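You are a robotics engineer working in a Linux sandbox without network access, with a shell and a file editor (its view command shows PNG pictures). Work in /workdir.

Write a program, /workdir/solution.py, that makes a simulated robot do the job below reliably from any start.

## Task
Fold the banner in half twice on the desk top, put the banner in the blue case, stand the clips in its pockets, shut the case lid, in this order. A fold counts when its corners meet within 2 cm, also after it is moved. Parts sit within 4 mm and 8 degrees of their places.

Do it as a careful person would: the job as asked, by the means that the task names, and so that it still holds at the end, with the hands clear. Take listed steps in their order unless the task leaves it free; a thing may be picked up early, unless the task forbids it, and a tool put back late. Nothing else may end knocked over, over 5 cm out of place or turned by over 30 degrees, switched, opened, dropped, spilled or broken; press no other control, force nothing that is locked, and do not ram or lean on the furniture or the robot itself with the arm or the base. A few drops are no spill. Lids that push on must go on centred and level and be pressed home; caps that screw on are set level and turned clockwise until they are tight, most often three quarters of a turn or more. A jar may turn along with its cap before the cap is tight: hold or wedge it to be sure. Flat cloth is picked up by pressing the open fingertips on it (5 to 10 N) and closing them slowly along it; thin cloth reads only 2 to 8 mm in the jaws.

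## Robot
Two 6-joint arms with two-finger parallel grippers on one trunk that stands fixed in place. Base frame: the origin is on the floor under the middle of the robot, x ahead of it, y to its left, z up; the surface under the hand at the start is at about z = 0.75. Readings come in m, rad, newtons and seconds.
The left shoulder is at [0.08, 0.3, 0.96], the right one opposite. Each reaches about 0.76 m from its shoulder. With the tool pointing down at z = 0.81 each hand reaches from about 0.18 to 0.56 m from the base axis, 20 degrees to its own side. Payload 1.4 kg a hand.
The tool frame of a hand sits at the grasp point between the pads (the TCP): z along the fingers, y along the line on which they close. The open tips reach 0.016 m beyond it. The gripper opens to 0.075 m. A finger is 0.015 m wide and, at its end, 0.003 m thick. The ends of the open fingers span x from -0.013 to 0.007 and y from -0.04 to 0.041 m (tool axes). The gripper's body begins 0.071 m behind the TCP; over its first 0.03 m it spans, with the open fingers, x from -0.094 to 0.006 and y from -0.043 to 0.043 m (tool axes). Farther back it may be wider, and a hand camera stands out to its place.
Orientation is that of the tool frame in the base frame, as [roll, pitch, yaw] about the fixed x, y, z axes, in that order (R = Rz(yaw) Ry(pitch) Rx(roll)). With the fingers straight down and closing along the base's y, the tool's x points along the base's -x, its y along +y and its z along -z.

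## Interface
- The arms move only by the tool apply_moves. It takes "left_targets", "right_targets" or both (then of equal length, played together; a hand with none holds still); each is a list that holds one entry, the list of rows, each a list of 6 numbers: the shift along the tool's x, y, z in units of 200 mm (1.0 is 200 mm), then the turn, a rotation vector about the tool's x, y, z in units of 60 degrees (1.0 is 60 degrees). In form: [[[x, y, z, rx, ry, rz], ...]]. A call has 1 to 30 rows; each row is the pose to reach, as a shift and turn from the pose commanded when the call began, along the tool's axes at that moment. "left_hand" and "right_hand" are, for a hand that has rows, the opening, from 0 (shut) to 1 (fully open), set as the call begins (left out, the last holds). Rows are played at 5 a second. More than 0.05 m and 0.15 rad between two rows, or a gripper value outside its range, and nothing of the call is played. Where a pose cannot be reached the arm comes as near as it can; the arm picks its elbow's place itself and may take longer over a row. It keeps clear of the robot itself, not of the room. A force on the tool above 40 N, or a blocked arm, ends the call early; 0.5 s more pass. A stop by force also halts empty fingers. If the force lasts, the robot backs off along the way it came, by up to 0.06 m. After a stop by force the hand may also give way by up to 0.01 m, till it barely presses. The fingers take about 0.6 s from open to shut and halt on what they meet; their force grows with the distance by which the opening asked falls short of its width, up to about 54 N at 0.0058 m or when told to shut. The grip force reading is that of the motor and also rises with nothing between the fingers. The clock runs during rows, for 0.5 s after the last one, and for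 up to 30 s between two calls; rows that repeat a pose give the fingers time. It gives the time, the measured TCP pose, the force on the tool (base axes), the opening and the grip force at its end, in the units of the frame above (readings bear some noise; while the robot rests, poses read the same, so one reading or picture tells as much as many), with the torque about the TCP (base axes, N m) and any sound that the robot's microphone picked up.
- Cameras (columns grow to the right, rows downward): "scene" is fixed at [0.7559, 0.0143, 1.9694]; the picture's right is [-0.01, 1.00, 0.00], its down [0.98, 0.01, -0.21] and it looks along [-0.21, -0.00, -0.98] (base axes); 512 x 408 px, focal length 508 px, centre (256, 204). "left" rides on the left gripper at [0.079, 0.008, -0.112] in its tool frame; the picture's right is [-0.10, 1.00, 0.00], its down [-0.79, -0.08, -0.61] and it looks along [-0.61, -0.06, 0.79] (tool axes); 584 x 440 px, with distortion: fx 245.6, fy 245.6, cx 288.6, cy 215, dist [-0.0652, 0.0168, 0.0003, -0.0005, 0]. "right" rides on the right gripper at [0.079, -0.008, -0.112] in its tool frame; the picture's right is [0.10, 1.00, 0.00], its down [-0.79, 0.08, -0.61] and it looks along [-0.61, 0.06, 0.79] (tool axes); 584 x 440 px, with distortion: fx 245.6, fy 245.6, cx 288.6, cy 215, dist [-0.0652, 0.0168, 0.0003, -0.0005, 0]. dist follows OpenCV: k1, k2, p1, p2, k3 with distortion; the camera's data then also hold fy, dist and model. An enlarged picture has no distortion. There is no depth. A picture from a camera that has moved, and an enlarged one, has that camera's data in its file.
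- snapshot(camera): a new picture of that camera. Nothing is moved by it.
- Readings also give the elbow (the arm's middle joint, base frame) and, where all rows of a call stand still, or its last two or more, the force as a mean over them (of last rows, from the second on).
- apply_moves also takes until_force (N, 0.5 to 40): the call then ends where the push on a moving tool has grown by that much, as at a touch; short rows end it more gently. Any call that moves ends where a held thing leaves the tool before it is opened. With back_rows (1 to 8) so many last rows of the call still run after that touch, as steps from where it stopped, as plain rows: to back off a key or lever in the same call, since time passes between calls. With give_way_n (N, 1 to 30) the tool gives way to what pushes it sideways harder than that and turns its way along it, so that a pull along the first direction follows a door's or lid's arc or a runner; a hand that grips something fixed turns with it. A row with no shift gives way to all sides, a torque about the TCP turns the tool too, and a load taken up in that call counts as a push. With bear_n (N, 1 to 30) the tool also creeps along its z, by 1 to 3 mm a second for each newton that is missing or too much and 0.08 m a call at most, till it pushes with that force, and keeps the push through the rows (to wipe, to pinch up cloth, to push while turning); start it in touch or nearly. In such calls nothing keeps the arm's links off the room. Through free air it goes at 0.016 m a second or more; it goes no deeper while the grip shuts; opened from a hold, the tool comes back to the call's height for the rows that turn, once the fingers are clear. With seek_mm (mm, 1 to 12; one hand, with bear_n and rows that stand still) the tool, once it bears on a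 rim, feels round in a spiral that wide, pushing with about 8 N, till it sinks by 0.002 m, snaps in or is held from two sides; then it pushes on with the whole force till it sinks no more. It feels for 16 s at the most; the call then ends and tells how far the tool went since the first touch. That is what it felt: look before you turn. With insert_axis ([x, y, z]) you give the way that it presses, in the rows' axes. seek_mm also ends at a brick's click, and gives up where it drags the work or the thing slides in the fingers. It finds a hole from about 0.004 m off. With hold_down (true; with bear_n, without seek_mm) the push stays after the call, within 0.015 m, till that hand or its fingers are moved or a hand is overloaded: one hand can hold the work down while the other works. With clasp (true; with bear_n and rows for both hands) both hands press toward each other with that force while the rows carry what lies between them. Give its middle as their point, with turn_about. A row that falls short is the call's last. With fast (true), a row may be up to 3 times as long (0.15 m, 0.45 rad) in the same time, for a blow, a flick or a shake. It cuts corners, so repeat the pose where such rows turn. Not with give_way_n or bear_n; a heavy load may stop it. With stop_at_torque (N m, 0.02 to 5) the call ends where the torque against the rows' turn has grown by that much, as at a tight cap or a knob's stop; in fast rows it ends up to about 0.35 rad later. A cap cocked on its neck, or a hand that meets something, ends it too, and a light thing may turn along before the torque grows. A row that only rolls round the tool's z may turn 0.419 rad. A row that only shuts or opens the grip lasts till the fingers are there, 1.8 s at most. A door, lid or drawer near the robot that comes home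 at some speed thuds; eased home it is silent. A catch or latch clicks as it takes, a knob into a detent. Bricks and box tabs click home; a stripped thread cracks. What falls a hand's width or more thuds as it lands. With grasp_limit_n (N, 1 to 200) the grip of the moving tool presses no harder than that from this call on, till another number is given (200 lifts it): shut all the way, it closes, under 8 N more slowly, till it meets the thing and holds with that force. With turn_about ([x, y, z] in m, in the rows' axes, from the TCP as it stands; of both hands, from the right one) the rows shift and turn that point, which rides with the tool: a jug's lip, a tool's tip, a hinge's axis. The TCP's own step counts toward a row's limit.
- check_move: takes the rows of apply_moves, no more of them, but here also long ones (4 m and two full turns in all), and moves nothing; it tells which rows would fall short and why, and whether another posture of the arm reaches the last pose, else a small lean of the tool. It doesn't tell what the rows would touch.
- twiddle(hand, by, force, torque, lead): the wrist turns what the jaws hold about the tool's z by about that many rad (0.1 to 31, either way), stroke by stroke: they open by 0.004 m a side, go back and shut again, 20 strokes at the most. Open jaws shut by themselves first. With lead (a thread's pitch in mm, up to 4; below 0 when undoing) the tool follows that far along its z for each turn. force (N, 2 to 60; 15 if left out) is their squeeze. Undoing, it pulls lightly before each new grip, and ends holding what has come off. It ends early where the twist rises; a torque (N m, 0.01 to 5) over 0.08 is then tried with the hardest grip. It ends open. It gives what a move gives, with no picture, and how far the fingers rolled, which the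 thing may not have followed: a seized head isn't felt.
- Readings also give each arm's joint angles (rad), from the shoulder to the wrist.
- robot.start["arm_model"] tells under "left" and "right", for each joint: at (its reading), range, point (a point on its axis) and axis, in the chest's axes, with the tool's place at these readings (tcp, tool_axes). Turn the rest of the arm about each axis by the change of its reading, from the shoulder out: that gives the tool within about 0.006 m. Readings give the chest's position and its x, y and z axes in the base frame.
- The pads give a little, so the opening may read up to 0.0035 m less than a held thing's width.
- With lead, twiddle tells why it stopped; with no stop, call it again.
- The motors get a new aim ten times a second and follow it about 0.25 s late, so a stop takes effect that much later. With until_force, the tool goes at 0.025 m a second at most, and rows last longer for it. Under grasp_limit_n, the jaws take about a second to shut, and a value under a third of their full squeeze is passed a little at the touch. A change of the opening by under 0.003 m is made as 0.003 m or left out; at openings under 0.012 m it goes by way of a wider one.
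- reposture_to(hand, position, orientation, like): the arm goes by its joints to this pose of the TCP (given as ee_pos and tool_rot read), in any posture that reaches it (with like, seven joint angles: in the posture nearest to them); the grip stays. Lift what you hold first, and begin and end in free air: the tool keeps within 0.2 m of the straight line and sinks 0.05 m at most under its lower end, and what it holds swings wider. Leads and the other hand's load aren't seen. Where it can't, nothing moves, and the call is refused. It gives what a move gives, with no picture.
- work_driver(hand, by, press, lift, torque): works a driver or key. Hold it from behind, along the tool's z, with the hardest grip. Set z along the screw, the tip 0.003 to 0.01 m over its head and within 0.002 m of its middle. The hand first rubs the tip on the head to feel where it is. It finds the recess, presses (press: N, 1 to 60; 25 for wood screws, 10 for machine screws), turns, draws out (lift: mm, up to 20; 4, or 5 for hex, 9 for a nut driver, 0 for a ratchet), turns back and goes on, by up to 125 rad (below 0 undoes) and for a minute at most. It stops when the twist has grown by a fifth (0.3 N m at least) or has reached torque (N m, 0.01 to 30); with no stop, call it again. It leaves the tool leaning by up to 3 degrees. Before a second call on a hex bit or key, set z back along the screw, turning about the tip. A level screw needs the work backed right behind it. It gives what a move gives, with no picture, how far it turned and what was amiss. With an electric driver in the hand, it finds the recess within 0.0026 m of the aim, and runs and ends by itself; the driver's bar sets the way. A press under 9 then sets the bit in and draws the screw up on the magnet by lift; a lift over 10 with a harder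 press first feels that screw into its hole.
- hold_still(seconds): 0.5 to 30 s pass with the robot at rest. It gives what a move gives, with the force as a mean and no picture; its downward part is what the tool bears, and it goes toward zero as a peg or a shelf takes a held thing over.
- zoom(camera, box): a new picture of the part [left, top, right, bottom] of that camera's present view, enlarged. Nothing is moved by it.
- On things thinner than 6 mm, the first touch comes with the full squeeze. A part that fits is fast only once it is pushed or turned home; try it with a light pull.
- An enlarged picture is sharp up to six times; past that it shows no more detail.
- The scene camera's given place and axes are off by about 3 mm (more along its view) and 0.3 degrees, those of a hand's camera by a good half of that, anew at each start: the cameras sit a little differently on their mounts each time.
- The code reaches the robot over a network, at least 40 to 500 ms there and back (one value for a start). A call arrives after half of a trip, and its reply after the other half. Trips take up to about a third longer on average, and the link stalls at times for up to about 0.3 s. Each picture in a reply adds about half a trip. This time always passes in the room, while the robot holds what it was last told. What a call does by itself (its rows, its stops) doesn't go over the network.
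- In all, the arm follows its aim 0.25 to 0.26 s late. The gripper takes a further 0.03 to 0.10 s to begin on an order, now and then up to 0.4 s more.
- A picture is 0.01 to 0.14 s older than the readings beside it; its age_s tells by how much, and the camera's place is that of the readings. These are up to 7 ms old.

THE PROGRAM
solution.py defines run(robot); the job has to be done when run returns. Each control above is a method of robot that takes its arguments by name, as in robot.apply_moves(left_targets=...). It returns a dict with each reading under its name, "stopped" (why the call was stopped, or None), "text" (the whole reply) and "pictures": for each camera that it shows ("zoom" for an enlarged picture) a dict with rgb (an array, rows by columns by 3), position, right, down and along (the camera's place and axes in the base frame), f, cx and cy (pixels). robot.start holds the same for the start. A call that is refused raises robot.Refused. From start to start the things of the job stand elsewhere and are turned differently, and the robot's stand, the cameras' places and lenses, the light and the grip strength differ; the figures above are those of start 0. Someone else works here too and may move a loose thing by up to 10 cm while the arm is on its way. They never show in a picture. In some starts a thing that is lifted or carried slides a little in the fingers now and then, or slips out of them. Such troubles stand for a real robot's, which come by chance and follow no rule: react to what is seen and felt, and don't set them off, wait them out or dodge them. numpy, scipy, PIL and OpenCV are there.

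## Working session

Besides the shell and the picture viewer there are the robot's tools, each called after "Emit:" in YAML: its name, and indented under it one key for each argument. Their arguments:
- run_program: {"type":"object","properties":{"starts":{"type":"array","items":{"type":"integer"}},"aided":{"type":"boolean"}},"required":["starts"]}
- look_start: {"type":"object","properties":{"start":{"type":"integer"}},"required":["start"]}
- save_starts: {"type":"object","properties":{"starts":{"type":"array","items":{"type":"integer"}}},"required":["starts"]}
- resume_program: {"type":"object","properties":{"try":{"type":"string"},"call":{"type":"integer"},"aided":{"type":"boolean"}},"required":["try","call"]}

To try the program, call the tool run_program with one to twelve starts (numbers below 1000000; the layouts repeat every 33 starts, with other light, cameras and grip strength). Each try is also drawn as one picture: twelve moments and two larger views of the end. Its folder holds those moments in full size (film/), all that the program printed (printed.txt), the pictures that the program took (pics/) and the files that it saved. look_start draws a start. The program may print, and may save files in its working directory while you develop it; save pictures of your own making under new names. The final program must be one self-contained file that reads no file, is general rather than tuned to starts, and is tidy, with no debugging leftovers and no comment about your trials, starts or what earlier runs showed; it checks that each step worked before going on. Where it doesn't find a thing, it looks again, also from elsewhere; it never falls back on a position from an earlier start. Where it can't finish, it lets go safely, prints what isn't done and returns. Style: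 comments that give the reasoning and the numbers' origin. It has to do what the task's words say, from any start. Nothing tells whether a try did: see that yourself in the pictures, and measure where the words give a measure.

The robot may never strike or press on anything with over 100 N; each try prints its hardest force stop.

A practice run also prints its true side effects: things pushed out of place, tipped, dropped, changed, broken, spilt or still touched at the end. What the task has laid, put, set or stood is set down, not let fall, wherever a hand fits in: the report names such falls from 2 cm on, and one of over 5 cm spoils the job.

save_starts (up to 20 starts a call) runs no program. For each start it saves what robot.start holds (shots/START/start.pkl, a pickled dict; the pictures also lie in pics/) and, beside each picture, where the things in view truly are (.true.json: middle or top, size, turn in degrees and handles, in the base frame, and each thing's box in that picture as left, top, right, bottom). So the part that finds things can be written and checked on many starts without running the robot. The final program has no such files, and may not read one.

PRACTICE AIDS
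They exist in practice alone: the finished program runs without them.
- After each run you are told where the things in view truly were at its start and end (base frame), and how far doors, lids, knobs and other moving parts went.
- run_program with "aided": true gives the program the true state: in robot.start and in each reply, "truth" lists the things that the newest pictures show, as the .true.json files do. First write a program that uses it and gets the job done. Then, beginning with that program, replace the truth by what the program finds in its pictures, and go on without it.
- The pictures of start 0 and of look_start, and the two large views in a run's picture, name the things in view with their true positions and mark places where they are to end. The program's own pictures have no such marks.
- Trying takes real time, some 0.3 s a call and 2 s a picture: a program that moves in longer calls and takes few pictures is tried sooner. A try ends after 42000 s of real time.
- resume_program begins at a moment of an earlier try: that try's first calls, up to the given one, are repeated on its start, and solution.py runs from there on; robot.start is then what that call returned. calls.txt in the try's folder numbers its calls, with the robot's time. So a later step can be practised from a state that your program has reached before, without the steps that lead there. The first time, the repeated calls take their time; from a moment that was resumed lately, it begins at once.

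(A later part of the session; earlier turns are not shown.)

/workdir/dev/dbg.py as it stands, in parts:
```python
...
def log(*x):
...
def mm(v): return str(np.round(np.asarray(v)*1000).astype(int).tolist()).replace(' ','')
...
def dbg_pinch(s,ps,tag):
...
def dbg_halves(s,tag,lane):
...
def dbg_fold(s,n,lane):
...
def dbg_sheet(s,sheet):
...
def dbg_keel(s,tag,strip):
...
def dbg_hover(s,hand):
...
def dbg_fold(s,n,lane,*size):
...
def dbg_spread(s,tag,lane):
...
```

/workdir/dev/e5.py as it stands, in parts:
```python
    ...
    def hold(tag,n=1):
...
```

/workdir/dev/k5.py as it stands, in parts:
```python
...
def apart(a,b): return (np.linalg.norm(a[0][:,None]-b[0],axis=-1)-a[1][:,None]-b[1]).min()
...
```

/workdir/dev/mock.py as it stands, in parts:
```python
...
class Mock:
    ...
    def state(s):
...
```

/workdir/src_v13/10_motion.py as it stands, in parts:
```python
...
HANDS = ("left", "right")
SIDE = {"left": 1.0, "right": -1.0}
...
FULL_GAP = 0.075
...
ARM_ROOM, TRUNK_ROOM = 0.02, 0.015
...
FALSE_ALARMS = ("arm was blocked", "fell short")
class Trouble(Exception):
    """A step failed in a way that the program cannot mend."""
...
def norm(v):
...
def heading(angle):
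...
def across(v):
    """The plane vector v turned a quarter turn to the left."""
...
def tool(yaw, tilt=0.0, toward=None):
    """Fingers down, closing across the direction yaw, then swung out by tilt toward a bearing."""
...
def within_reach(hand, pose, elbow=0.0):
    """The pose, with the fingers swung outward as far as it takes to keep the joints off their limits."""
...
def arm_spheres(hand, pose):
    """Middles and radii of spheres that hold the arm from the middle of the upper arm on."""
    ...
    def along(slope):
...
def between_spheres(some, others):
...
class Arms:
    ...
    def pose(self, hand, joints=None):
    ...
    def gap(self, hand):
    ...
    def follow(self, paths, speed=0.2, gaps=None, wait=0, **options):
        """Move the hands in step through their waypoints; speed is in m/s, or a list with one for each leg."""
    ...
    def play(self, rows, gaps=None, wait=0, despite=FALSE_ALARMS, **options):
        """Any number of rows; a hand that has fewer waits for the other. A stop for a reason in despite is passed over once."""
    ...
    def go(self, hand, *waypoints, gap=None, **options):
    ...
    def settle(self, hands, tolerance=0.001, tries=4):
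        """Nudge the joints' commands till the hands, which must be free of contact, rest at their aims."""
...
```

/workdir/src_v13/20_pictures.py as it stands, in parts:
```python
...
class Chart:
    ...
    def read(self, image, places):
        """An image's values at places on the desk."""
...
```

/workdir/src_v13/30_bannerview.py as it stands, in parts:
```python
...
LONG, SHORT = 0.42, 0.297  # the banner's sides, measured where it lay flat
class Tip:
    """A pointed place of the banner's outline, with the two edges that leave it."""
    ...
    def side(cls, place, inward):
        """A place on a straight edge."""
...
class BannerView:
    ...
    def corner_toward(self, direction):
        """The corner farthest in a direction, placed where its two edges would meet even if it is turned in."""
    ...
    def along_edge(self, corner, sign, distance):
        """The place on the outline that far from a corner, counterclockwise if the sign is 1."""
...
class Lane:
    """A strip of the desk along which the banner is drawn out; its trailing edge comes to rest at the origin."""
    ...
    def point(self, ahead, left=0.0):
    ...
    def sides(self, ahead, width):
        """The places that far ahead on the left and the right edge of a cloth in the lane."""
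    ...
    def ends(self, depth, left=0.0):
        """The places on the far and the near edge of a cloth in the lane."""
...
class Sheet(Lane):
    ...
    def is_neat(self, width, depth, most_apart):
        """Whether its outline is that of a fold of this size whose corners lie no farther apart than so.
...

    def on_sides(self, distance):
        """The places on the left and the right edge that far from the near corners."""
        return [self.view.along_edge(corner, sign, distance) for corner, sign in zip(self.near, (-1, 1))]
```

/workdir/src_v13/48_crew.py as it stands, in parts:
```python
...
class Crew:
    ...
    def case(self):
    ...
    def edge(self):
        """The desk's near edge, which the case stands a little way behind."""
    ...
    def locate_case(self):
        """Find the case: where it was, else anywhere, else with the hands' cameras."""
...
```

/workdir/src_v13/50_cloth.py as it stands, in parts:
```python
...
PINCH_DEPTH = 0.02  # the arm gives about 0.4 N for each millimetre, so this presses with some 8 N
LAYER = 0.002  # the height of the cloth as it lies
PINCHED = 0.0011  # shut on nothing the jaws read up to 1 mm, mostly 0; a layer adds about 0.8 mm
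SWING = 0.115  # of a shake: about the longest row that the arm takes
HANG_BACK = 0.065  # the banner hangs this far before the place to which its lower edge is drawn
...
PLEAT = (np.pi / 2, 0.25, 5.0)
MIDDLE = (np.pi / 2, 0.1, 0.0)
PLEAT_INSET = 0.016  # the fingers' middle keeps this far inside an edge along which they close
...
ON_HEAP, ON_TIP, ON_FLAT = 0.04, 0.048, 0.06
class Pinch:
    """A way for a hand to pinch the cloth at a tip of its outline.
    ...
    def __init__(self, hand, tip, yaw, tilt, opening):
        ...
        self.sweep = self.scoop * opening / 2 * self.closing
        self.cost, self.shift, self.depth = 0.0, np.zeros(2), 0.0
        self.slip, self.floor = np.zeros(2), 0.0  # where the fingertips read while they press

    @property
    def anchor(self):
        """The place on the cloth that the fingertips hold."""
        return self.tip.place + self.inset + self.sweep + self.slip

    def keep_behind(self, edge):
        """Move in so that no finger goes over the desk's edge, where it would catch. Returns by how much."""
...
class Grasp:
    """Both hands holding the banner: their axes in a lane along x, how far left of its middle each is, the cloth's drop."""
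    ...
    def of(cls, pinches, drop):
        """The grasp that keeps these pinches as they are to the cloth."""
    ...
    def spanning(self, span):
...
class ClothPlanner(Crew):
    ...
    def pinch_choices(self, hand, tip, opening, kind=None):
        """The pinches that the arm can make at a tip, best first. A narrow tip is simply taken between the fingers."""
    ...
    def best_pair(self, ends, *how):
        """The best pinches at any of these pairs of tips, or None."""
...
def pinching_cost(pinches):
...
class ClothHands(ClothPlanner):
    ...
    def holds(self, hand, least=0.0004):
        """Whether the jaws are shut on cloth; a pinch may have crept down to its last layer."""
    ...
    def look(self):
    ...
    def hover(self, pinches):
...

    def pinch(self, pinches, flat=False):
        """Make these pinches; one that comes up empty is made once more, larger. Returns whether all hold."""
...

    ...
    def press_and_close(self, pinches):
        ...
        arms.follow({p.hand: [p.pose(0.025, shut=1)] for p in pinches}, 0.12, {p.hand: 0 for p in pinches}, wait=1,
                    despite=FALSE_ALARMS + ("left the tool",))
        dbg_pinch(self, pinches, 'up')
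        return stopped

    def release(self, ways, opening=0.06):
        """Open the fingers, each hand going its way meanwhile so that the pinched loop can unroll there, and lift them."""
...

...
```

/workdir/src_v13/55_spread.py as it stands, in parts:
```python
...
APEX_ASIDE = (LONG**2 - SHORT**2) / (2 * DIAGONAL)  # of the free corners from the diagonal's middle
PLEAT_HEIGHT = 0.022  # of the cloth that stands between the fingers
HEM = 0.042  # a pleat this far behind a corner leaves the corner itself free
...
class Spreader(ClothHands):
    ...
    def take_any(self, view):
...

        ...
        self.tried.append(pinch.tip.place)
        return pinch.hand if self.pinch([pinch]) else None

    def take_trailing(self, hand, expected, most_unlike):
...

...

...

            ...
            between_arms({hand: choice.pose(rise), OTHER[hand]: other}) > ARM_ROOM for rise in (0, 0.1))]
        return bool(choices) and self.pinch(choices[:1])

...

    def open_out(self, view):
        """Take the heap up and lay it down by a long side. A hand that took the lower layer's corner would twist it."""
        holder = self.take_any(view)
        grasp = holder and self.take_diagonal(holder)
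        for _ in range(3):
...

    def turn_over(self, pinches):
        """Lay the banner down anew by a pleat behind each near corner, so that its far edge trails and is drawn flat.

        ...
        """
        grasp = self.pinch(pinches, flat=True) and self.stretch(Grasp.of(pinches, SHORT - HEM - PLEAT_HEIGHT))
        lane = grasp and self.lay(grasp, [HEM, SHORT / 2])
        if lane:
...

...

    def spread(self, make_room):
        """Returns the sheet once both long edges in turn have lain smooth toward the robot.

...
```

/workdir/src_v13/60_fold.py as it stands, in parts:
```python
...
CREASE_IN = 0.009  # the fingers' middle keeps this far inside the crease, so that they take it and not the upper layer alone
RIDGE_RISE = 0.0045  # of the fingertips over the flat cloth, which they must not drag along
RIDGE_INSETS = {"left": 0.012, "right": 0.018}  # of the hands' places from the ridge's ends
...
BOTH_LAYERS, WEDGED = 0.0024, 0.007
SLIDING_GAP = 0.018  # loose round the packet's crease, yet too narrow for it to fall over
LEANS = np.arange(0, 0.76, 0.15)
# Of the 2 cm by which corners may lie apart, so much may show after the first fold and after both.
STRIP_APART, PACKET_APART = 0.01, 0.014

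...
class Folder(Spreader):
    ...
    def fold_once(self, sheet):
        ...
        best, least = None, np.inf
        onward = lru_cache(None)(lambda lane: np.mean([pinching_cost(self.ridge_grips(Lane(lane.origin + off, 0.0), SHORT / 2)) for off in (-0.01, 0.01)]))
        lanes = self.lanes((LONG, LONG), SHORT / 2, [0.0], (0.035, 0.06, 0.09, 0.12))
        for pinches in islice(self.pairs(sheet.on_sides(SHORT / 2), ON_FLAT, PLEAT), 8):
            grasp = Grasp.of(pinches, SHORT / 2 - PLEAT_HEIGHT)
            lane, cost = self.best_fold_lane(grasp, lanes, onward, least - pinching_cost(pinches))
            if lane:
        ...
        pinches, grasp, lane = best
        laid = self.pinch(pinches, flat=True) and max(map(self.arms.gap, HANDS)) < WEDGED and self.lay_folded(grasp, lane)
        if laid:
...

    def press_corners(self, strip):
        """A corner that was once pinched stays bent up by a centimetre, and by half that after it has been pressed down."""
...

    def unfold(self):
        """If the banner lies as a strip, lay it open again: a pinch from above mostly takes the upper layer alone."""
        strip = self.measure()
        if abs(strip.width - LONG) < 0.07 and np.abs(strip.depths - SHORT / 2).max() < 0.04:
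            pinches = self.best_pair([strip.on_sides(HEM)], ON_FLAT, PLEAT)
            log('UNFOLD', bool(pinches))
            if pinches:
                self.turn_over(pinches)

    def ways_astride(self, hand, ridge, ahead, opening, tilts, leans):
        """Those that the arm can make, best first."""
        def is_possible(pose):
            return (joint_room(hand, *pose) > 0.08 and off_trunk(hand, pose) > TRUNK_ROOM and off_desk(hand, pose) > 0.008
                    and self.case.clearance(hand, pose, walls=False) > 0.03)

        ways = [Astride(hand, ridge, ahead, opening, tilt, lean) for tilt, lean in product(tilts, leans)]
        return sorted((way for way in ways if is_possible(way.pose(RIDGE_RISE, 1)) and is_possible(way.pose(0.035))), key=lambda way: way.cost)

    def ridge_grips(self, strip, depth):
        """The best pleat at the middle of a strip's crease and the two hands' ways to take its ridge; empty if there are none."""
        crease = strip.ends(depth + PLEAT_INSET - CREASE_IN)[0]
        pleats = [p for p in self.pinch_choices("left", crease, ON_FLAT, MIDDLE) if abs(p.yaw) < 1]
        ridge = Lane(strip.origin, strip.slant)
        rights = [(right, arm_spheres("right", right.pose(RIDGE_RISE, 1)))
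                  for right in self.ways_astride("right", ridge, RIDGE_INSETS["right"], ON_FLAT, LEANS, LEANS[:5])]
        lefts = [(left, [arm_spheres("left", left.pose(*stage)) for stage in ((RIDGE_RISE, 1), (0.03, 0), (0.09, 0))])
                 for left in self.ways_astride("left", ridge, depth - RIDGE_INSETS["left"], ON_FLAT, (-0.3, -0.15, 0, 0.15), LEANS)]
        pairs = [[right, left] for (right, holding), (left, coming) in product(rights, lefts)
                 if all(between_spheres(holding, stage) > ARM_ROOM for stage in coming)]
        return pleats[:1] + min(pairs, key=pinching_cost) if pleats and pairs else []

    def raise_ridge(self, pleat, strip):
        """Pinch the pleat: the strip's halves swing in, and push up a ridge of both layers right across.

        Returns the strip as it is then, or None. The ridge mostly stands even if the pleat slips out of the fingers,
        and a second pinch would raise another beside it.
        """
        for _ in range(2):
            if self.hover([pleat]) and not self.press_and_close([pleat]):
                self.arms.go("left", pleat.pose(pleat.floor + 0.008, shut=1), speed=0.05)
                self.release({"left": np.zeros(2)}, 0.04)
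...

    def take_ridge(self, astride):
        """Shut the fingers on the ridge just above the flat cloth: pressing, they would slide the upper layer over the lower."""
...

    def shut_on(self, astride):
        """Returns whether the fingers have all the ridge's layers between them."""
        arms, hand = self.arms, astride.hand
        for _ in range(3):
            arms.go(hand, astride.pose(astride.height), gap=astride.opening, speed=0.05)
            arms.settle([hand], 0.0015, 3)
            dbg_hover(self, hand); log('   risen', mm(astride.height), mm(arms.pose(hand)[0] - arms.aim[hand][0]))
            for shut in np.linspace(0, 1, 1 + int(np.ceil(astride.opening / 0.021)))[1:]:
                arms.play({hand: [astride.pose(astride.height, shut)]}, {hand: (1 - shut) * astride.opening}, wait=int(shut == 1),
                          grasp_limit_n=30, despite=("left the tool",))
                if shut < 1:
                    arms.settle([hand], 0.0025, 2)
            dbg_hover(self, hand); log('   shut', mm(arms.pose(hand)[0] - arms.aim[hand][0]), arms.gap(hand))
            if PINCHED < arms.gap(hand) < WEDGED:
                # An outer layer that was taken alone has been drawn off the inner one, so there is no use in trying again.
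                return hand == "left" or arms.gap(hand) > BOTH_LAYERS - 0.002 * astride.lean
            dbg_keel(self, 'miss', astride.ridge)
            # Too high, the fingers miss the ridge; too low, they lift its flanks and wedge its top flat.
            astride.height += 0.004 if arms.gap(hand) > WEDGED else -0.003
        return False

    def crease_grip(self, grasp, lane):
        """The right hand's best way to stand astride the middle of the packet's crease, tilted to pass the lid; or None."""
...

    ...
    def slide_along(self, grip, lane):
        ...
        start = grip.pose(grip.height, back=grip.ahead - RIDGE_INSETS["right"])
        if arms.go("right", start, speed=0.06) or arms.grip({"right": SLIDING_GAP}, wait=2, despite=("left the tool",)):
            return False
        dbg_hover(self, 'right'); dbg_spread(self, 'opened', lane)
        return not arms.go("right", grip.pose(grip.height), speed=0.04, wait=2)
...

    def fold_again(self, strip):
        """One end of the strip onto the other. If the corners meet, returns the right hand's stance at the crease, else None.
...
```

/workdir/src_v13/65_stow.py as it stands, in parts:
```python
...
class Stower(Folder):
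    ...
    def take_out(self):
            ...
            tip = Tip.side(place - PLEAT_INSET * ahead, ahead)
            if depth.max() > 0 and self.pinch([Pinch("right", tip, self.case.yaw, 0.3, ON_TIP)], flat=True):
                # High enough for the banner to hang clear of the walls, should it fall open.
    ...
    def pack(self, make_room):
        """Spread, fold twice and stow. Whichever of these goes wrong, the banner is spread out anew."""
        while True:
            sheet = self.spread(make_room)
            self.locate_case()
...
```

```bash
cd /workdir; python3 - <<'P'
import re
def sub(path, old, new):
    s=open(path).read(); assert s.count(old)==1,(path,old[:60],s.count(old)); open(path,'w').write(s.replace(old,new))
def cut(path, a, b, new):
    s=open(path).read(); i=s.index(a); j=s.index(b,i) if b else len(s); open(path,'w').write(s[:i]+new+s[j:])

# ---------------- cloth
f='src/50_cloth.py'
sub(f,'''PINCHED = 0.0011  # shut on nothing the jaws read up to 1 mm, mostly 0; a layer adds about 0.8 mm
''','''# The jaws read up to 1 mm on nothing, about 2 mm on a pleat of one layer, 3 mm on one of two, and 12 mm if its top is flat.
PINCHED, TWO_LAYERS, WEDGED = 0.0011, 0.0025, 0.007
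GATHERED = 0.036  # the banner bends no finer than every 21 mm, so a pleat takes up 42 mm; this leaves its foot a little open
NIP_HEIGHT = 0.0065  # of the fingertips over the flat cloth while they take a pleat that stands: well clear of the one, low on the other
''')
cut(f,'    def pinch(self, pinches, flat=False):','    def release(self','''    def pinch(self, pinch):
        """Make this pinch; if it comes up empty or wedged, it is made once more, larger. Returns whether it holds."""
        arms, hand = self.arms, pinch.hand
        if not self.hover([pinch]):
            return False
        stopped = self.press_and_close(pinch)
        if not (stopped or PINCHED < arms.gap(hand) < WEDGED):
            vars(pinch).update(vars(Pinch(hand, pinch.tip, pinch.yaw, pinch.tilt, min(pinch.opening + 0.015, FULL_GAP))))
            pinch.inset = pinch.inset + 0.012 * pinch.tip.inward
            pinch.keep_behind(self.edge)
            arms.grip({hand: pinch.opening})
            arms.go(hand, pinch.pose(0.04), speed=0.1, wait=1)
            self.press_and_close(pinch)
        return self.holds(hand, PINCHED)

    def press(self, pinches):
        """Press the fingertips down from just above. Returns why it was stopped, if it was."""
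        arms = self.arms
        stopped = arms.follow({p.hand: [p.pose(0.014)] for p in pinches}, 0.1, wait=1)
        for p in pinches:
            # Going on the same way, the joints keep the same lag, so what is off here can be taken out on the way down.
            lag = p.pose(0.014)[0] - arms.pose(p.hand)[0]
            p.shift, p.depth = lag[:2], PINCH_DEPTH - min(lag[2], 0)
        # Any faster, the touch itself can read as 40 N.
        return stopped or arms.follow({p.hand: [p.pose(-p.depth, p.shift)] for p in pinches}, 0.04)

    def gather(self, pinches, shares):
        """Press the fingertips down and shut them in steps, by these shares. Returns why it was stopped, if it was."""
        stopped = self.press(pinches)
        dbg_pinch(self, pinches, 'press')
        for share in () if stopped else shares:
            stopped = self.arms.play({p.hand: [p.pose(-p.depth, p.shift, share)] for p in pinches},
                                     {p.hand: p.opening * (1 - share) for p in pinches}, grasp_limit_n=30)
            # Cloth that shifts between the fingers is reported as lost; whether it is shows in the end.
            stopped = None if stopped and LOST in stopped else stopped
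            if stopped:
                break
        dbg_pinch(self, pinches, 'shut')
        return stopped

    def press_and_close(self, pinch):
        """From just above: press, shut the fingers and lift a little. Returns why it was stopped, if it was."""
        stopped = self.gather([pinch], (1 / 3, 2 / 3, 1))
        self.arms.go(pinch.hand, pinch.pose(0.025, shut=1), gap=0, speed=0.12, wait=1, despite=FALSE_ALARMS + (LOST,))
        dbg_pinch(self, [pinch], 'up')
        return stopped

    def pleat(self, pinches):
        """Raise a pleat in flat cloth at each of these pinches and take it. Returns whether all hands hold one.

        Pressing fingers that shut all the way would push its sides over each other, and one would end up the longer.
        So they gather only as much as stands up well, rise off the flat cloth and take it by its sides.
        """
        if not self.hover(pinches) or self.gather(pinches, np.array([0.5, 1]) * GATHERED / ON_FLAT):
            return False
        for p in pinches:
            # The pleat stands between the fingers, wherever these have drifted to.
            off = self.arms.pose(p.hand)[0] - p.pose(0)[0]
            p.inset, p.sweep, p.floor = p.inset + off[:2], np.zeros(2), off[2]
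        return self.nip(pinches)

    def nip(self, pinches):
        """Shut the fingers on the pleats that stand between them; where one is missed, once more and lower."""
        arms, empty = self.arms, pinches
        for height in (NIP_HEIGHT, NIP_HEIGHT / 3):
            hands = [p.hand for p in empty]
            arms.follow({p.hand: [p.pose(p.floor + height)] for p in empty}, 0.06, dict.fromkeys(hands, ON_FLAT - GATHERED),
                        despite=FALSE_ALARMS + (LOST,))
            arms.settle(hands, 0.002, 3)
            dbg_nip(self, empty, 'risen')
            arms.grip(dict.fromkeys(hands, 0.0), despite=(LOST,))
            dbg_nip(self, empty, 'nipped')
            empty = [p for p in empty if not self.holds(p.hand, PINCHED)]
            if not empty:
                return all(arms.gap(p.hand) < WEDGED for p in pinches)
        return False

''')
sub(f,'despite=FALSE_ALARMS + ("left the tool",))\n        arms.follow({hand: [within_reach(hand, raised','despite=FALSE_ALARMS + (LOST,))\n        arms.follow({hand: [within_reach(hand, raised')
sub(f,'''        self.cost, self.shift, self.depth = 0.0, np.zeros(2), 0.0
        self.slip, self.floor = np.zeros(2), 0.0  # where the fingertips read while they press
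''','''        self.cost = 0.0
        self.shift, self.depth = np.zeros(2), 0.0  # how far aside and down the hand aims while it presses
        self.floor = 0.0  # the height that its fingertips read meanwhile
''')
sub(f,'self.inset + self.sweep + self.slip','self.inset + self.sweep')

# ---------------- sheet
f='src/30_bannerview.py'
sub(f,'''    def on_sides(self, distance):
        """The places on the left and the right edge that far from the near corners."""
        return [self.view.along_edge(corner, sign, distance) for corner, sign in zip(self.near, (-1, 1))]
''','''    def on_sides(self, distance):
        """The places on the left and the right edge that far from the near corners."""
        return [self.view.along_edge(corner, sign, distance) for corner, sign in zip(self.near, (-1, 1))]

    def far_corners(self):
        return [self.view.corner_toward(0.8 * side * self.left + self.ahead) for side in (1, -1)]

    def midline(self):
        """The lane right across its middle, and the depth there. Both are taken just beside it, where no ridge stands."""
        local = self.local(self.view.line - self.origin)
        near, far = np.percentile(local[abs(abs(local[:, 1]) - 0.035) < 0.015, 0], [25, 75])
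        return Lane(self.point(near), self.slant), far - near
''')

# ---------------- spread
f='src/55_spread.py'
sub(f,'PLEAT_HEIGHT = 0.022','PLEAT_HEIGHT = 0.017')
sub(f,'''        return pinch.hand if self.pinch([pinch]) else None
''','''        return pinch.hand if self.pinch(pinch) else None

    def take_upper(self, view):
        """Pinch the folded banner from above, till the fingers have its upper layer alone. Returns the hand, or None.

        Taken at a tip, it would be held by all layers and stay folded however it hangs.
        """
        room = ndimage.distance_transform_edt(view.mask)
        places, tried = view.chart.points[room > 0.7 * room.max()][::10, :2], [view.middle]
        for thickest in (TWO_LAYERS, TWO_LAYERS, FULL_GAP):
            tried.append(max(places, key=lambda place: min(norm(place - other) for other in tried)))
            # The first fold's crease lies on the far side; a finger that slid away from it would draw the lower layer along.
            tip = Tip.side(tried[-1] - [ON_TIP / 2, 0], heading(0))
            pinch = min((choice for hand in HANDS for choice in self.pinch_choices(hand, tip, ON_TIP)[:1]),
                        key=lambda choice: choice.cost + 0.3 * (choice.hand == "right"), default=None)
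            if pinch and self.pinch(pinch) and self.arms.gap(pinch.hand) < thickest:
                return pinch.hand
            self.let_go()
        return None
''')
sub(f,'return bool(choices) and self.pinch(choices[:1])','return bool(choices) and self.pinch(choices[0])')
sub(f,'''    def open_out(self, view):
        """Take the heap up and lay it down by a long side. A hand that took the lower layer's corner would twist it."""
        holder = self.take_any(view)
''','''    def open_out(self, holder):
        """Lift what a hand has pinched and lay it down by a long side. A hand that took the lower layer's corner would twist it."""
''')
sub(f,'''        """Lay the banner down anew by a pleat behind each near corner, so that its far edge trails and is drawn flat.''',
'''        """Lay the banner down anew by the pleats behind its near corners, so that its far edge trails and is drawn flat.''')
sub(f,'''        grasp = self.pinch(pinches, flat=True) and self.stretch(Grasp.of(pinches, SHORT - HEM - PLEAT_HEIGHT))
''','''        grasp = self.stretch(Grasp.of(pinches, SHORT - HEM - PLEAT_HEIGHT))
''')
cut(f,'    def spread(self, make_room):',None,'''    def unfold(self):
        """If the banner lies as a strip, take its upper layer by two pleats and turn it over. Returns whether that was done."""
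        strip = self.measure()
        is_strip = abs(strip.width - LONG) < 0.07 and np.abs(strip.depths - SHORT / 2).max() < 0.04
        # The fingers keep off the sides, where the lower layer may stick out.
        tips = [Tip.side(tip.place + 0.01 * tip.inward, tip.inward) for tip in strip.on_sides(HEM)] if is_strip else []
        pinches = tips and self.best_pair([tips], ON_FLAT, PLEAT)
        log('UNFOLD', bool(pinches))
        if not pinches:
            return False
        for p in pinches:
            # The far finger stays where it is: it would draw the lower layer along by the crease.
            p.sweep = 0.65 * ON_FLAT * strip.ahead
        self.pleat(pinches)
        holders = [hand for hand in HANDS if PINCHED < self.arms.gap(hand) < TWO_LAYERS]
        if len(holders) == 2:
            return self.turn_over(pinches)
        if holders:
            self.leave_to(holders[0])
            self.open_out(holders[0])
        self.let_go()
        return False

    def spread(self, make_room, folded):
        """Returns the sheet once both long edges in turn have lain smooth toward the robot.

        A corner that is turned in on top outlasts all turns, but the first fold draws it over the desk's edge.
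        So after three turns a smooth near edge will do.
        """
        turns, smooth, self.tried = 0, folded and self.unfold(), []
        while self.arms.state["time"] < PATIENCE:
            make_room()
            sheet = self.measure(); dbg_sheet(self, sheet)
            # Blur takes up to 5 mm off a whole corner; one that is turned in lacks 11 mm or more.
            was_smooth, smooth = smooth, self.is_open(sheet) and self.is_smooth(sheet, 0.007 + 0.001 * turns)
            # A deeper hem would reach the middle, where the fingers pinch next.
            if smooth and (was_smooth or turns > 2) and sheet.depths.min() > SHORT - HEM - 0.02:
                return sheet
            pinches = turns < 6 and self.is_open(sheet) and self.best_pair([sheet.on_sides(HEM)], ON_FLAT, PLEAT)
            log('ROUND', 'turn' if pinches else 'diagonal', smooth if pinches else folded)
            if pinches:
                turned = self.pleat(pinches) and self.turn_over(pinches)
                turns, smooth, folded = turns + 1, smooth and turned, False
                self.let_go()
            else:
                self.open_out((self.take_upper if folded else self.take_any)(self.look()))
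                # Should it not lie open now, the other way of taking it up is tried.
                turns, smooth, folded = 0, False, not folded
        raise Trouble("the banner would not lie or fold neatly")
''')

# ---------------- fold
f='src/60_fold.py'
cut(f,'RIDGE_RISE = 0.0045','SLIDING_GAP','''RIDGE_DRAG = 0.015  # the halves of the strip swing in about their middles, so this gathers twice as much at its open side
RIDGE_OPENING = 0.04  # allows for the errors of camera and arm
RIDGE_INSETS = {"left": 0.012, "right": 0.018}  # of the hands' places from the ridge's ends
''')
sub(f,'STRIP_APART, PACKET_APART = 0.01, 0.014','STRIP_APART, PACKET_APART = 0.01, 0.016')
s=open(f).read().replace('RIDGE_RISE','NIP_HEIGHT'); open(f,'w').write(s)
sub(f,'''        onward = lru_cache(None)(lambda lane: np.mean([pinching_cost(self.ridge_grips(Lane(lane.origin + off, 0.0), SHORT / 2)) for off in (-0.01, 0.01)]))
''','')
sub(f,'self.best_fold_lane(grasp, lanes, onward, least - pinching_cost(pinches))','self.best_fold_lane(grasp, lanes, self.ease_of_folding_again, least - pinching_cost(pinches))')
sub(f,'laid = self.pinch(pinches, flat=True) and max(map(self.arms.gap, HANDS)) < WEDGED and self.lay_folded(grasp, lane)','laid = self.pleat(pinches) and self.lay_folded(grasp, lane)')
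cut(f,'    def press_corners(self, strip):','    def ways_astride','')
cut(f,'    def ridge_grips(self, strip, depth):','    def take_ridge','''    def crease_pleat(self, middle, depth):
        """The left hand's best pinch at the crease of a strip with this midline, or None."""
        crease = middle.ends(depth + PLEAT_INSET - CREASE_IN)[0]
        return next((p for p in self.pinch_choices("left", crease, ON_FLAT, MIDDLE) if abs(p.yaw) < 1), None)

    def ridge_grips(self, ridge, depth):
        """The right and the left hand's best ways to take the two ends of a ridge, or None."""
        rights = [(right, arm_spheres("right", right.pose(NIP_HEIGHT, 1)))
                  for right in self.ways_astride("right", ridge, RIDGE_INSETS["right"], RIDGE_OPENING, LEANS, LEANS[:5])]
        lefts = [(left, [arm_spheres("left", left.pose(*stage)) for stage in ((NIP_HEIGHT, 1), (0.03, 0), (0.09, 0))])
                 for left in self.ways_astride("left", ridge, depth - RIDGE_INSETS["left"], RIDGE_OPENING, (-0.3, -0.15, 0, 0.15), LEANS)]
        pairs = [(right, left) for (right, holding), (left, coming) in product(rights, lefts)
                 if all(between_spheres(holding, stage) > ARM_ROOM for stage in coming)]
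        return min(pairs, key=pinching_cost, default=None)

    @lru_cache(None)
    def ease_of_folding_again(self, lane):
        """What it costs to raise a ridge and to take it, where the strip comes to lie within a centimetre of a lane."""
        costs = []
        for off in (-0.01, 0.01):
            pleat = self.crease_pleat(Lane(lane.origin + off, 0.0), SHORT / 2)
            grips = pleat and self.ridge_grips(Lane(lane.point(RIDGE_DRAG) + off, 0.0), SHORT / 2)
            costs.append(pinching_cost(grips and (pleat, *grips)))
        return np.mean(costs)

    def raise_ridge(self, strip):
        """Pinch a pleat at the middle of the crease and draw it away from the open side. Returns the strip as it is then, or None.

        Its halves swing in behind the pleat, and push up a ridge of both layers right across.
        """
        arms, pleat, drag = self.arms, self.crease_pleat(*strip.midline()), RIDGE_DRAG
        for take in (self.pleat, lambda pinches: self.hover(pinches) and self.nip(pinches)) if pleat else ():
            held = take([pleat])
            if held:
                pleat.inset = pleat.inset + drag * strip.ahead
                arms.go("left", pleat.pose(pleat.floor + NIP_HEIGHT), speed=0.04)
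                arms.settle(["left"], 0.002, 2)
                dbg_nip(self, [pleat], 'dragged')
                self.release({"left": np.zeros(2)}, 0.04)
            self.let_go()
            ridged = self.measure()
            open_side, crease = strip.width - ridged.width, strip.width - norm(np.subtract(*(c.place for c in ridged.far_corners())))
            dbg_keel(self, 'ridge', strip); log('RIDGE', held, mm(drag), 'gathered', mm([open_side, crease]))
            # A ridge that has taken up much more than its 42 mm is double or has a flat top.
            if not held or max(open_side, crease) > 0.054:
                break
            # With less than this its sides are so shallow that the fingers would push the outer layer off the inner one.
            if open_side > 0.026:
                return ridged
            drag = (0.04 - open_side) / 2
        return None

    def flatten(self):
        """Draw a ridge out again by sliding the crease's ends apart. Returns the strip if it is neat then, else None."""
        strip = self.measure()
        tips = [strip.view.along_edge(corner, sign, 0.07) for corner, sign in zip(strip.far_corners(), (-1, 1))]
        presses = self.best_pair([tips], 0.006, PLEAT)
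        if presses and self.hover(presses) and not self.press(presses):
            # The soft arms lag by half of this while the fingers slide.
            self.arms.follow({p.hand: [p.pose(-p.depth, p.shift + 0.05 * SIDE[p.hand] * strip.left)] for p in presses}, 0.05, wait=2)
        strip = self.measure()
        dbg_fold(self, 1, strip, LONG, SHORT / 2, STRIP_APART)
        return strip if strip.is_neat(LONG, SHORT / 2, STRIP_APART) else None

''')
cut(f,'    def shut_on(self, astride):','    def crease_grip','''    def shut_on(self, astride):
        """Returns whether the fingers have the ridge between them."""
        arms, hand = self.arms, astride.hand
        for _ in range(2):
            arms.go(hand, astride.pose(astride.height), gap=astride.opening, speed=0.05)
            arms.settle([hand], 0.0015, 3)
            dbg_hover(self, hand); log('   risen', mm(astride.height), mm(arms.pose(hand)[0] - arms.aim[hand][0]))
            for shut in np.linspace(0, 1, 1 + int(np.ceil(astride.opening / 0.021)))[1:]:
                arms.play({hand: [astride.pose(astride.height, shut)]}, {hand: (1 - shut) * astride.opening}, wait=int(shut == 1),
                          grasp_limit_n=30, despite=(LOST,))
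                if shut < 1:
                    arms.settle([hand], 0.0025, 2)
            dbg_hover(self, hand); log('   shut', mm(arms.pose(hand)[0] - arms.aim[hand][0]), arms.gap(hand), dbg_light(self, [hand]))
            if self.holds(hand, PINCHED):
                return arms.gap(hand) < WEDGED
            dbg_keel(self, 'miss', astride.ridge)
            astride.height -= 0.004
        return False

''')
sub(f,'despite=("left the tool",)):\n            return False\n        dbg_hover(self, \'right\'); dbg_spread(self, \'opened\'','despite=(LOST,)):\n            return False\n        dbg_hover(self, \'right\'); dbg_spread(self, \'opened\'')
cut(f,'    def fold_again(self, strip):',None,'''    def lay_packet(self, right, left):
        """Lay the strip down folded by the ridge that the hands hold. Returns the right hand's stance at the crease, or None."""
        tilt = max(right.tilt, 0.45)
        axes = {"left": tool(np.pi / 2, min(left.tilt, tilt - 0.75)), "right": tool(np.pi / 2, tilt)}
        grasp = Grasp(axes, dict.fromkeys(HANDS, 0.0), LONG / 2 - PLEAT_HEIGHT).spanning(left.ahead - right.ahead)
        lanes = self.lanes((SHORT / 2, SHORT / 2), LONG / 2, np.arange(-1.5, -0.5, 0.15), (0.04, 0.07, 0.1))
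        lane, cost = self.best_fold_lane(grasp, lanes, lambda lane: self.ease_of_stowing(grasp, lane))
        log('plan', mm(right.ridge.point(right.ahead)), [(round(float(k.tilt), 2), round(float(k.lean), 2)) for k in (left, right)], lane and (mm(lane.origin), round(float(lane.slant), 2)), round(cost, 1))
        if lane and self.lay_folded(grasp, lane):
            dbg_halves(self, 'down', lane)
            grip = self.crease_grip(grasp, lane)
            grip.height = right.floor + NIP_HEIGHT - LAYER / 2
            if self.slide_along(grip, lane) and self.lies_square(lane):
                return grip
        self.let_go()
        return None

    def fold_again(self, strip):
        """One end of the strip onto the other. If the corners meet, returns the right hand's stance at the crease, else None.

        From above, the fingers would catch only the upper layer at the open side. So the pleat is begun at the crease,
        where the layers are one, and stands right across before the hands take it.
        """
        for _ in range(3):
            ridged = self.raise_ridge(strip)
            grips = ridged and self.ridge_grips(*ridged.midline())
            # The robot may reckon the left elbow nearer to the right wrist than it is, and hold it back.
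            if grips and self.take_ridge(grips[0]) and any(map(self.take_ridge, (grips[1], grips[1].leaning(0.2)))):
                return self.lay_packet(*grips)
            self.let_go()
            strip = self.flatten()
            if not strip:
                break
        return None
''')

# ---------------- stow
f='src/65_stow.py'
sub(f,'self.pinch([Pinch("right", tip, self.case.yaw, 0.3, ON_TIP)], flat=True)','self.pinch(Pinch("right", tip, self.case.yaw, 0.3, ON_TIP))')
cut(f,'        while True:\n',None,'''        folded = False
        while True:
            sheet = self.spread(make_room, folded)
            self.locate_case()
            strip = self.fold_once(sheet)
            grip = strip and self.fold_again(strip)
            if grip and self.stow(grip):
                return
            folded = not grip
''')
P
grep -n "FALSE_ALARMS =" -B2 -A3 src/10_motion.py; grep -n "left the tool" src/*.py; sed -n 1,200p dev/mock.py
```

```text
47-ARM_ROOM, TRUNK_ROOM = 0.02, 0.015
48-# Reasons for a stop that a sticking joint can also set off.
49:FALSE_ALARMS = ("arm was blocked", "fell short")
50-
51-
52-class Trouble(Exception):
"""kinematic mock: python3 dev/mock.py START  (runs solution.py)"""
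import sys,os,pickle,json,time
os.environ["OMP_NUM_THREADS"]=os.environ["OPENBLAS_NUM_THREADS"]="1"
os.makedirs('/tmp/mock',exist_ok=True)
exec(open('/workdir/solution.py').read())
np.set_printoptions(precision=3,suppress=True,linewidth=200)
class Mock:
    class Refused(Exception): pass
    def __init__(s,n,clipsonly=False):
        s.start=pickle.load(open(f'/workdir/shots/{n}/start.pkl','rb'))
        T=json.load(open(f'/workdir/shots/{n}/pics/000_scene.true.json'))['things']; s.start['truth']=T
        l=[x for x in T if x['name']=='case lid'][0]; s.case=Case(l['pivot'][0]-.131,l['pivot'][1],0)
        s.clips=[[np.array([*x['centre'][:2],.75]),yawed(np.radians(x['yaw']))] for x in T if 'clip' in x['name']]
        s.cmd={h:(np.array(s.start[h+'_ee_pos']),Rotation.from_euler('xyz',s.start[h+'_tool_rot']).as_matrix()) for h in HANDS}
        s.q={h:joints_for(h,*s.cmd[h])[0] for h in HANDS}; s.gap={h:.075 for h in HANDS}; s.held={}; s.t=0
        s.cam={}
        for h in HANDS:
            p=s.start['pictures'][h]; o,R=s.cmd[h]; s.cam[h]=(R.T@(np.array(p['position'])-o),[R.T@np.array(p[k]) for k in('right','down','along')])
        s.o=s.case.place+[-.175,0]; s.stage=0; s.minclear=1
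        s.polys=[[(.12,.47),(.18,.48),(.25,.53),(.33,.5),(.33,.38),(.2,.4),(.17,.45)],[(.12,.24),(.17,.3),(.15,.5),(.07,.5),(.06,.32)],
                 [(.26,.2),(.26,.68),(.03,.53),(.08,.44),(.03,.36)],[(.04,.19),(.3,.22),(.3,.56),(.04,.59)],[(.04,.19),(.34,.19),(.34,.59),(.04,.59)],[(.04,.19),(.19,.19),(.19,.59),(.04,.59)],[(.04,.19),(.19,.19),(.19,.39),(.04,.39)],[(.13,-.1),(.28,-.1),(.28,.1),(.13,.1)]]
    def lp(s,P): return np.array([s.lane.point(*p) for p in P])
    def stripes(s):
        return []
    def poly(s):
        if s.stage==0: return np.array(s.polys[0])+s.o
        if s.stage==1: return pose_for(s.holder,s.q[s.holder])[0][:2]+SIDE[s.holder]*np.array([(0,-.36),(.06,-.26),(.04,-.12),(-.04,-.12),(-.06,-.26)])
        if s.stage==2: return s.lp([(.24,-.25),(.24,.25),(0,.085),(.06,0),(0,-.085)])
        if s.stage==3: return s.lp([(0,-.209),(.255,-.209),(.255,.209),(0,.209)])
        if s.stage==4: w=.202 if s.gath else .21; return s.lp([(0,-w),(.147,-w),(.147,w),(0,w)])
        if s.stage==5: return s.lp([(0,-.074),(.205,-.074),(.205,.074),(0,.074)])
        return np.array([(.131,-.1),(.281,-.1),(.281,.1),(.131,.1)])+s.o
    def state(s):
        r=dict(time=round(s.t,1),stopped=None,text='',pictures={})
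        for h in HANDS:
            p,R=pose_for(h,s.q[h]); r.update({h+'_ee_pos':p.tolist(),h+'_tool_rot':Rotation.from_matrix(R).as_euler('xyz').tolist(),h+'_finger_gap':s.gap[h],h+'_force':[0,0,0],h+'_joint angles':[0]*7,h+'_elbow':arm_spheres(h,(p,R))[0][0].tolist()})
        return r
    def reposture_to(s,hand,position,orientation,like=None):
        s.cmd[hand]=(np.array(position),Rotation.from_euler('xyz',orientation).as_matrix()); s.q[hand]=joints_for(hand,*s.cmd[hand])[0]; s.t+=1; return s.state()
    def hold_still(s,seconds): s.t+=seconds; return s.state()
    def apply_moves(s,**k):
        n=0; track={}
        for h in HANDS:
            p,R=pose_for(h,s.q[h])
            if h+'_hand' in k and k[h+'_hand']*.075>0.001 and h not in s.held: s.gap[h]=k[h+'_hand']*.075
            if h+'_hand' in k:
                assert h+'_targets' in k
                g=k[h+'_hand']*.075
                if g==0 and s.gap[h]>0.001 and h not in s.held:
                    near=[c for c in s.clips if norm(c[0]+[0,0,.025]-p)<.03]
                    if near: c=near[0]; s.held[h]=(c,R.T@(c[0]-p),R.T@c[1]); s.gap[h]=.024
                    elif p[2]<.79: s.held[h]='cloth'; s.gap[h]=.003; s.gath=s.stage==4; s.stage+= s.stage in(0,5)
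                    elif norm(p-s.case.on_lid(.27))<.02: s.held[h]='lid'; s.gap[h]=.06
                    else: s.gap[h]=0
                elif g>0:
                    s.held.pop(h,None)
                    s.gap[h]=g
            if h+'_targets' in k:
                rows=np.array(k[h+'_targets'][0]); assert 1<=len(rows)<=30 and n in(0,len(rows)); n=len(rows); o,A=s.cmd[h]; last=(o,A)
                for r in rows:
                    pose=(o+A@r[:3]*.2,A@turn(r[3:]*np.pi/3))
                    if stride(last,pose)>(.15 if k.get('fast') else .05): raise s.Refused('row too long')
                    last=pose; q=joints_for(h,*pose)[0]; s.q[h]=np.clip(s.q[h],q-JOINT_DRAG/.8,q+JOINT_DRAG/.8); now=pose_for(h,s.q[h])
                    if s.held.get(h)=='lid': v=s.case.local(now[0])-HINGE; s.case.lid=np.arctan2(v[2],-v[0]); s.case.lid*=s.case.lid>.15
                    c=s.case.clearance(h,now,False)
                    if c<0.01 and s.held.get(h)!='lid' and s.case.lid>1: log('MOCK near lid',h,round(c,3),now[0].round(3))
                    low=arm_spheres(h,now); z=(low[0][:,2]-low[1])[[5,6,7,8,9,14,15]].min()
                    if z<.75: log('MOCK low',h,round(z,3))
                    bb=np.linalg.norm(np.maximum(np.abs(low[0]-[0,0,.45])-[.163,.44,.4],0),axis=1)-low[1]
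                    if bb.min()<0.005: log('MOCK beam',h,round(bb.min(),3),bb.argmin())
                    track.setdefault(h,[]).append(now)
                s.cmd[h]=last
                if isinstance(s.held.get(h),tuple): c,dp,dR=s.held[h]; p,R=pose_for(h,s.q[h]); c[0],c[1]=p+R@dp,R@dR; c[0][2]=max(c[0][2],.754 if norm(p[:2]-s.case.place)<.16 else .75)
        D=[between_arms({h:track[h][i] if h in track else pose_for(h,s.q[h]) for h in HANDS}) for i in range(n)]
        if min(D)<0.005: log('MOCK arms near',round(min(D),3),np.argmin(D),n)
        s.t+=.2*n+.7; return s.state()
    def render(s,pic,shape):
        pic=dict(pic,rgb=np.zeros(shape+(3,),np.uint8)); c=Camera(pic)
        px=np.stack(np.meshgrid(np.arange(shape[1]),np.arange(shape[0])),-1).reshape(-1,2); rays=c.rays(px)
        rgb=np.tile([150.,135,110],(len(px),1)); depth=np.full(len(px),np.inf)
        cs=s.case.solid()
        if s.stage>=6: k=np.flatnonzero((cs.paints==1)&(abs(cs.halves[:,1]-POCKET_HALF[1])<1e-4)); cs.middles[k,2]-=.0075
        parts=[(cs,[(150,150,160),(50,95,190)])]+[(CLIP.placed(*k),[0,(210,110,45)]) for k in s.clips]
        parts.append((Solid.of([([-.28,-.025,-.002],[-.258,.025,.002],1)],.01).placed(s.case.point(HINGE),turn([0,s.case.lid,0])),[0,(210,110,45)]))
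        for so,col in parts:
            P=c.pixels(so.edges()[0]); m=((px>P.min(0)-9)&(px<P.max(0)+9)).all(1); i=np.flatnonzero(m)
            if len(i)==0: continue
            pa,d=so.trace(c.position,rays[i]); hit=d<depth[i]
            for v in (0,1): rgb[i[hit&(pa==v)]]=col[v]
            depth[i[hit]]=d[hit]
        m=np.zeros(shape,np.uint8); P=s.poly(); P=np.vstack([np.linspace(a,b,9) for a,b in zip(P,np.roll(P,-1,0))]); cv2.fillPoly(m,[(c.pixels([at(p,.003) for p in P])*8).round().astype(np.int32)],1,shift=3)
        rgb[(m.ravel()>0)&((depth==np.inf)|(s.stage>=6))]=(85,50,140)
        for P in s.stripes():
            m=np.zeros(shape,np.uint8); P=s.lp(P); P=np.vstack([np.linspace(a,b,9) for a,b in zip(P,np.roll(P,-1,0))]); cv2.fillPoly(m,[(c.pixels([at(p,.003) for p in P])*8).round().astype(np.int32)],1,shift=3)
            rgb[(m.ravel()>0)&(depth==np.inf)]=(170,160,190)
        pic['rgb']=cv2.GaussianBlur(rgb.reshape(shape+(3,)),(0,0),.7).astype(np.uint8); return pic
    def reply(s,k,pic):
        s.t+=.2; P=s.poly()
        return dict(time=round(s.t,1),pictures={k:pic},stopped=None,text='',truth=[dict(name='banner',own_corners=[at(p,0.004).round(3).tolist() for p in (P[[0,0,3,3]] if s.stage==4 else P[[0]*4] if s.stage>=5 else P[[0,2,7,9]] if len(P)==10 else P[:4])],lies_open=0,top_z=0)]+[dict(name='clip',centre=c[0].round(4).tolist(),yaw=round(np.degrees(bearing(c[1][:,0]))),tilt=0) for c in s.clips])
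    def snapshot(s,camera):
        pic=dict(s.start['pictures'][camera])
        if camera!='scene':
            p,R=pose_for(camera,s.q[camera]); o,ax=s.cam[camera]; pic.update(position=p+R@o,right=R@ax[0],down=R@ax[1],along=R@ax[2])
        return s.reply(camera,s.render(pic,pic['rgb'].shape[:2]))
    def zoom(s,camera,box):
        p=dict(s.start['pictures']['scene']); k=min(512/(box[2]-box[0]),408/(box[3]-box[1]))
        p['f']*=k; p['cx']=(p['cx']-box[0])*k; p['cy']=(p['cy']-box[1])*k
        if 'fy' in p: p['fy']*=k
        return s.reply('zoom',s.render(p,(int(k*(box[3]-box[1])),int(k*(box[2]-box[0])))))
_sp=ClothHands.span; ClothHands.span=lambda s:min(_sp(s),(0.39 if M.tails<2 else 0.475) if M.stage<2 else 0.38)
_ly=Spreader.lay; _tt=Spreader.take_tail; _bl=Folder.best_lane; _rl=Folder.release
def ly(s,grasp,k):
    r=_ly(s,grasp,k)
    if r: M.lane=r; M.stage=min(M.stage+1,3); log('MOCK stage',M.stage,'lane',mm(M.lane.origin-M.o),round(M.lane.slant,2))
    return r
def tt(s,h): M.holder=h; M.tails+=1; return _tt(s,h)
def bl(s,*k): r=_bl(s,*k); M.next=r[0] or M.next; return r
def rl(s,ways,opening=0.06):
    _rl(s,ways,opening)
    if opening==0.04 and M.folding and (len(ways)==2 or M.stage==4 and 'right' in M.held): M.lane=M.next; M.stage+=1
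Spreader.lay=ly; Spreader.take_tail=tt; Folder.best_lane=bl; Folder.release=rl; _fo=Folder.fold_once; Folder.fold_once=lambda s,k:setattr(M,'folding',1) or _fo(s,k); Mock.gath=Mock.tails=Mock.passes=Mock.folding=0; Mock.holder='left'
n=int(sys.argv[1]); os.makedirs(f'/tmp/mock/{n}',exist_ok=True); os.chdir(f'/tmp/mock/{n}'); os.system('rm -f log.txt view*')
M=Mock(n); M.lane=Lane(M.o+[.04,.44],0.0); M.stage=int(sys.argv[2]) if len(sys.argv)>2 else 0
cv2.setNumThreads(1)
if os.environ.get('CLOTH'): M.clips=[]; ClipHands.stand_clips=ClipHands.clear_lane=LidHand.shut_lid=lambda s:None
run(M); sys.stdout.write(open('log.txt').read() if os.path.exists('log.txt') else '')
```

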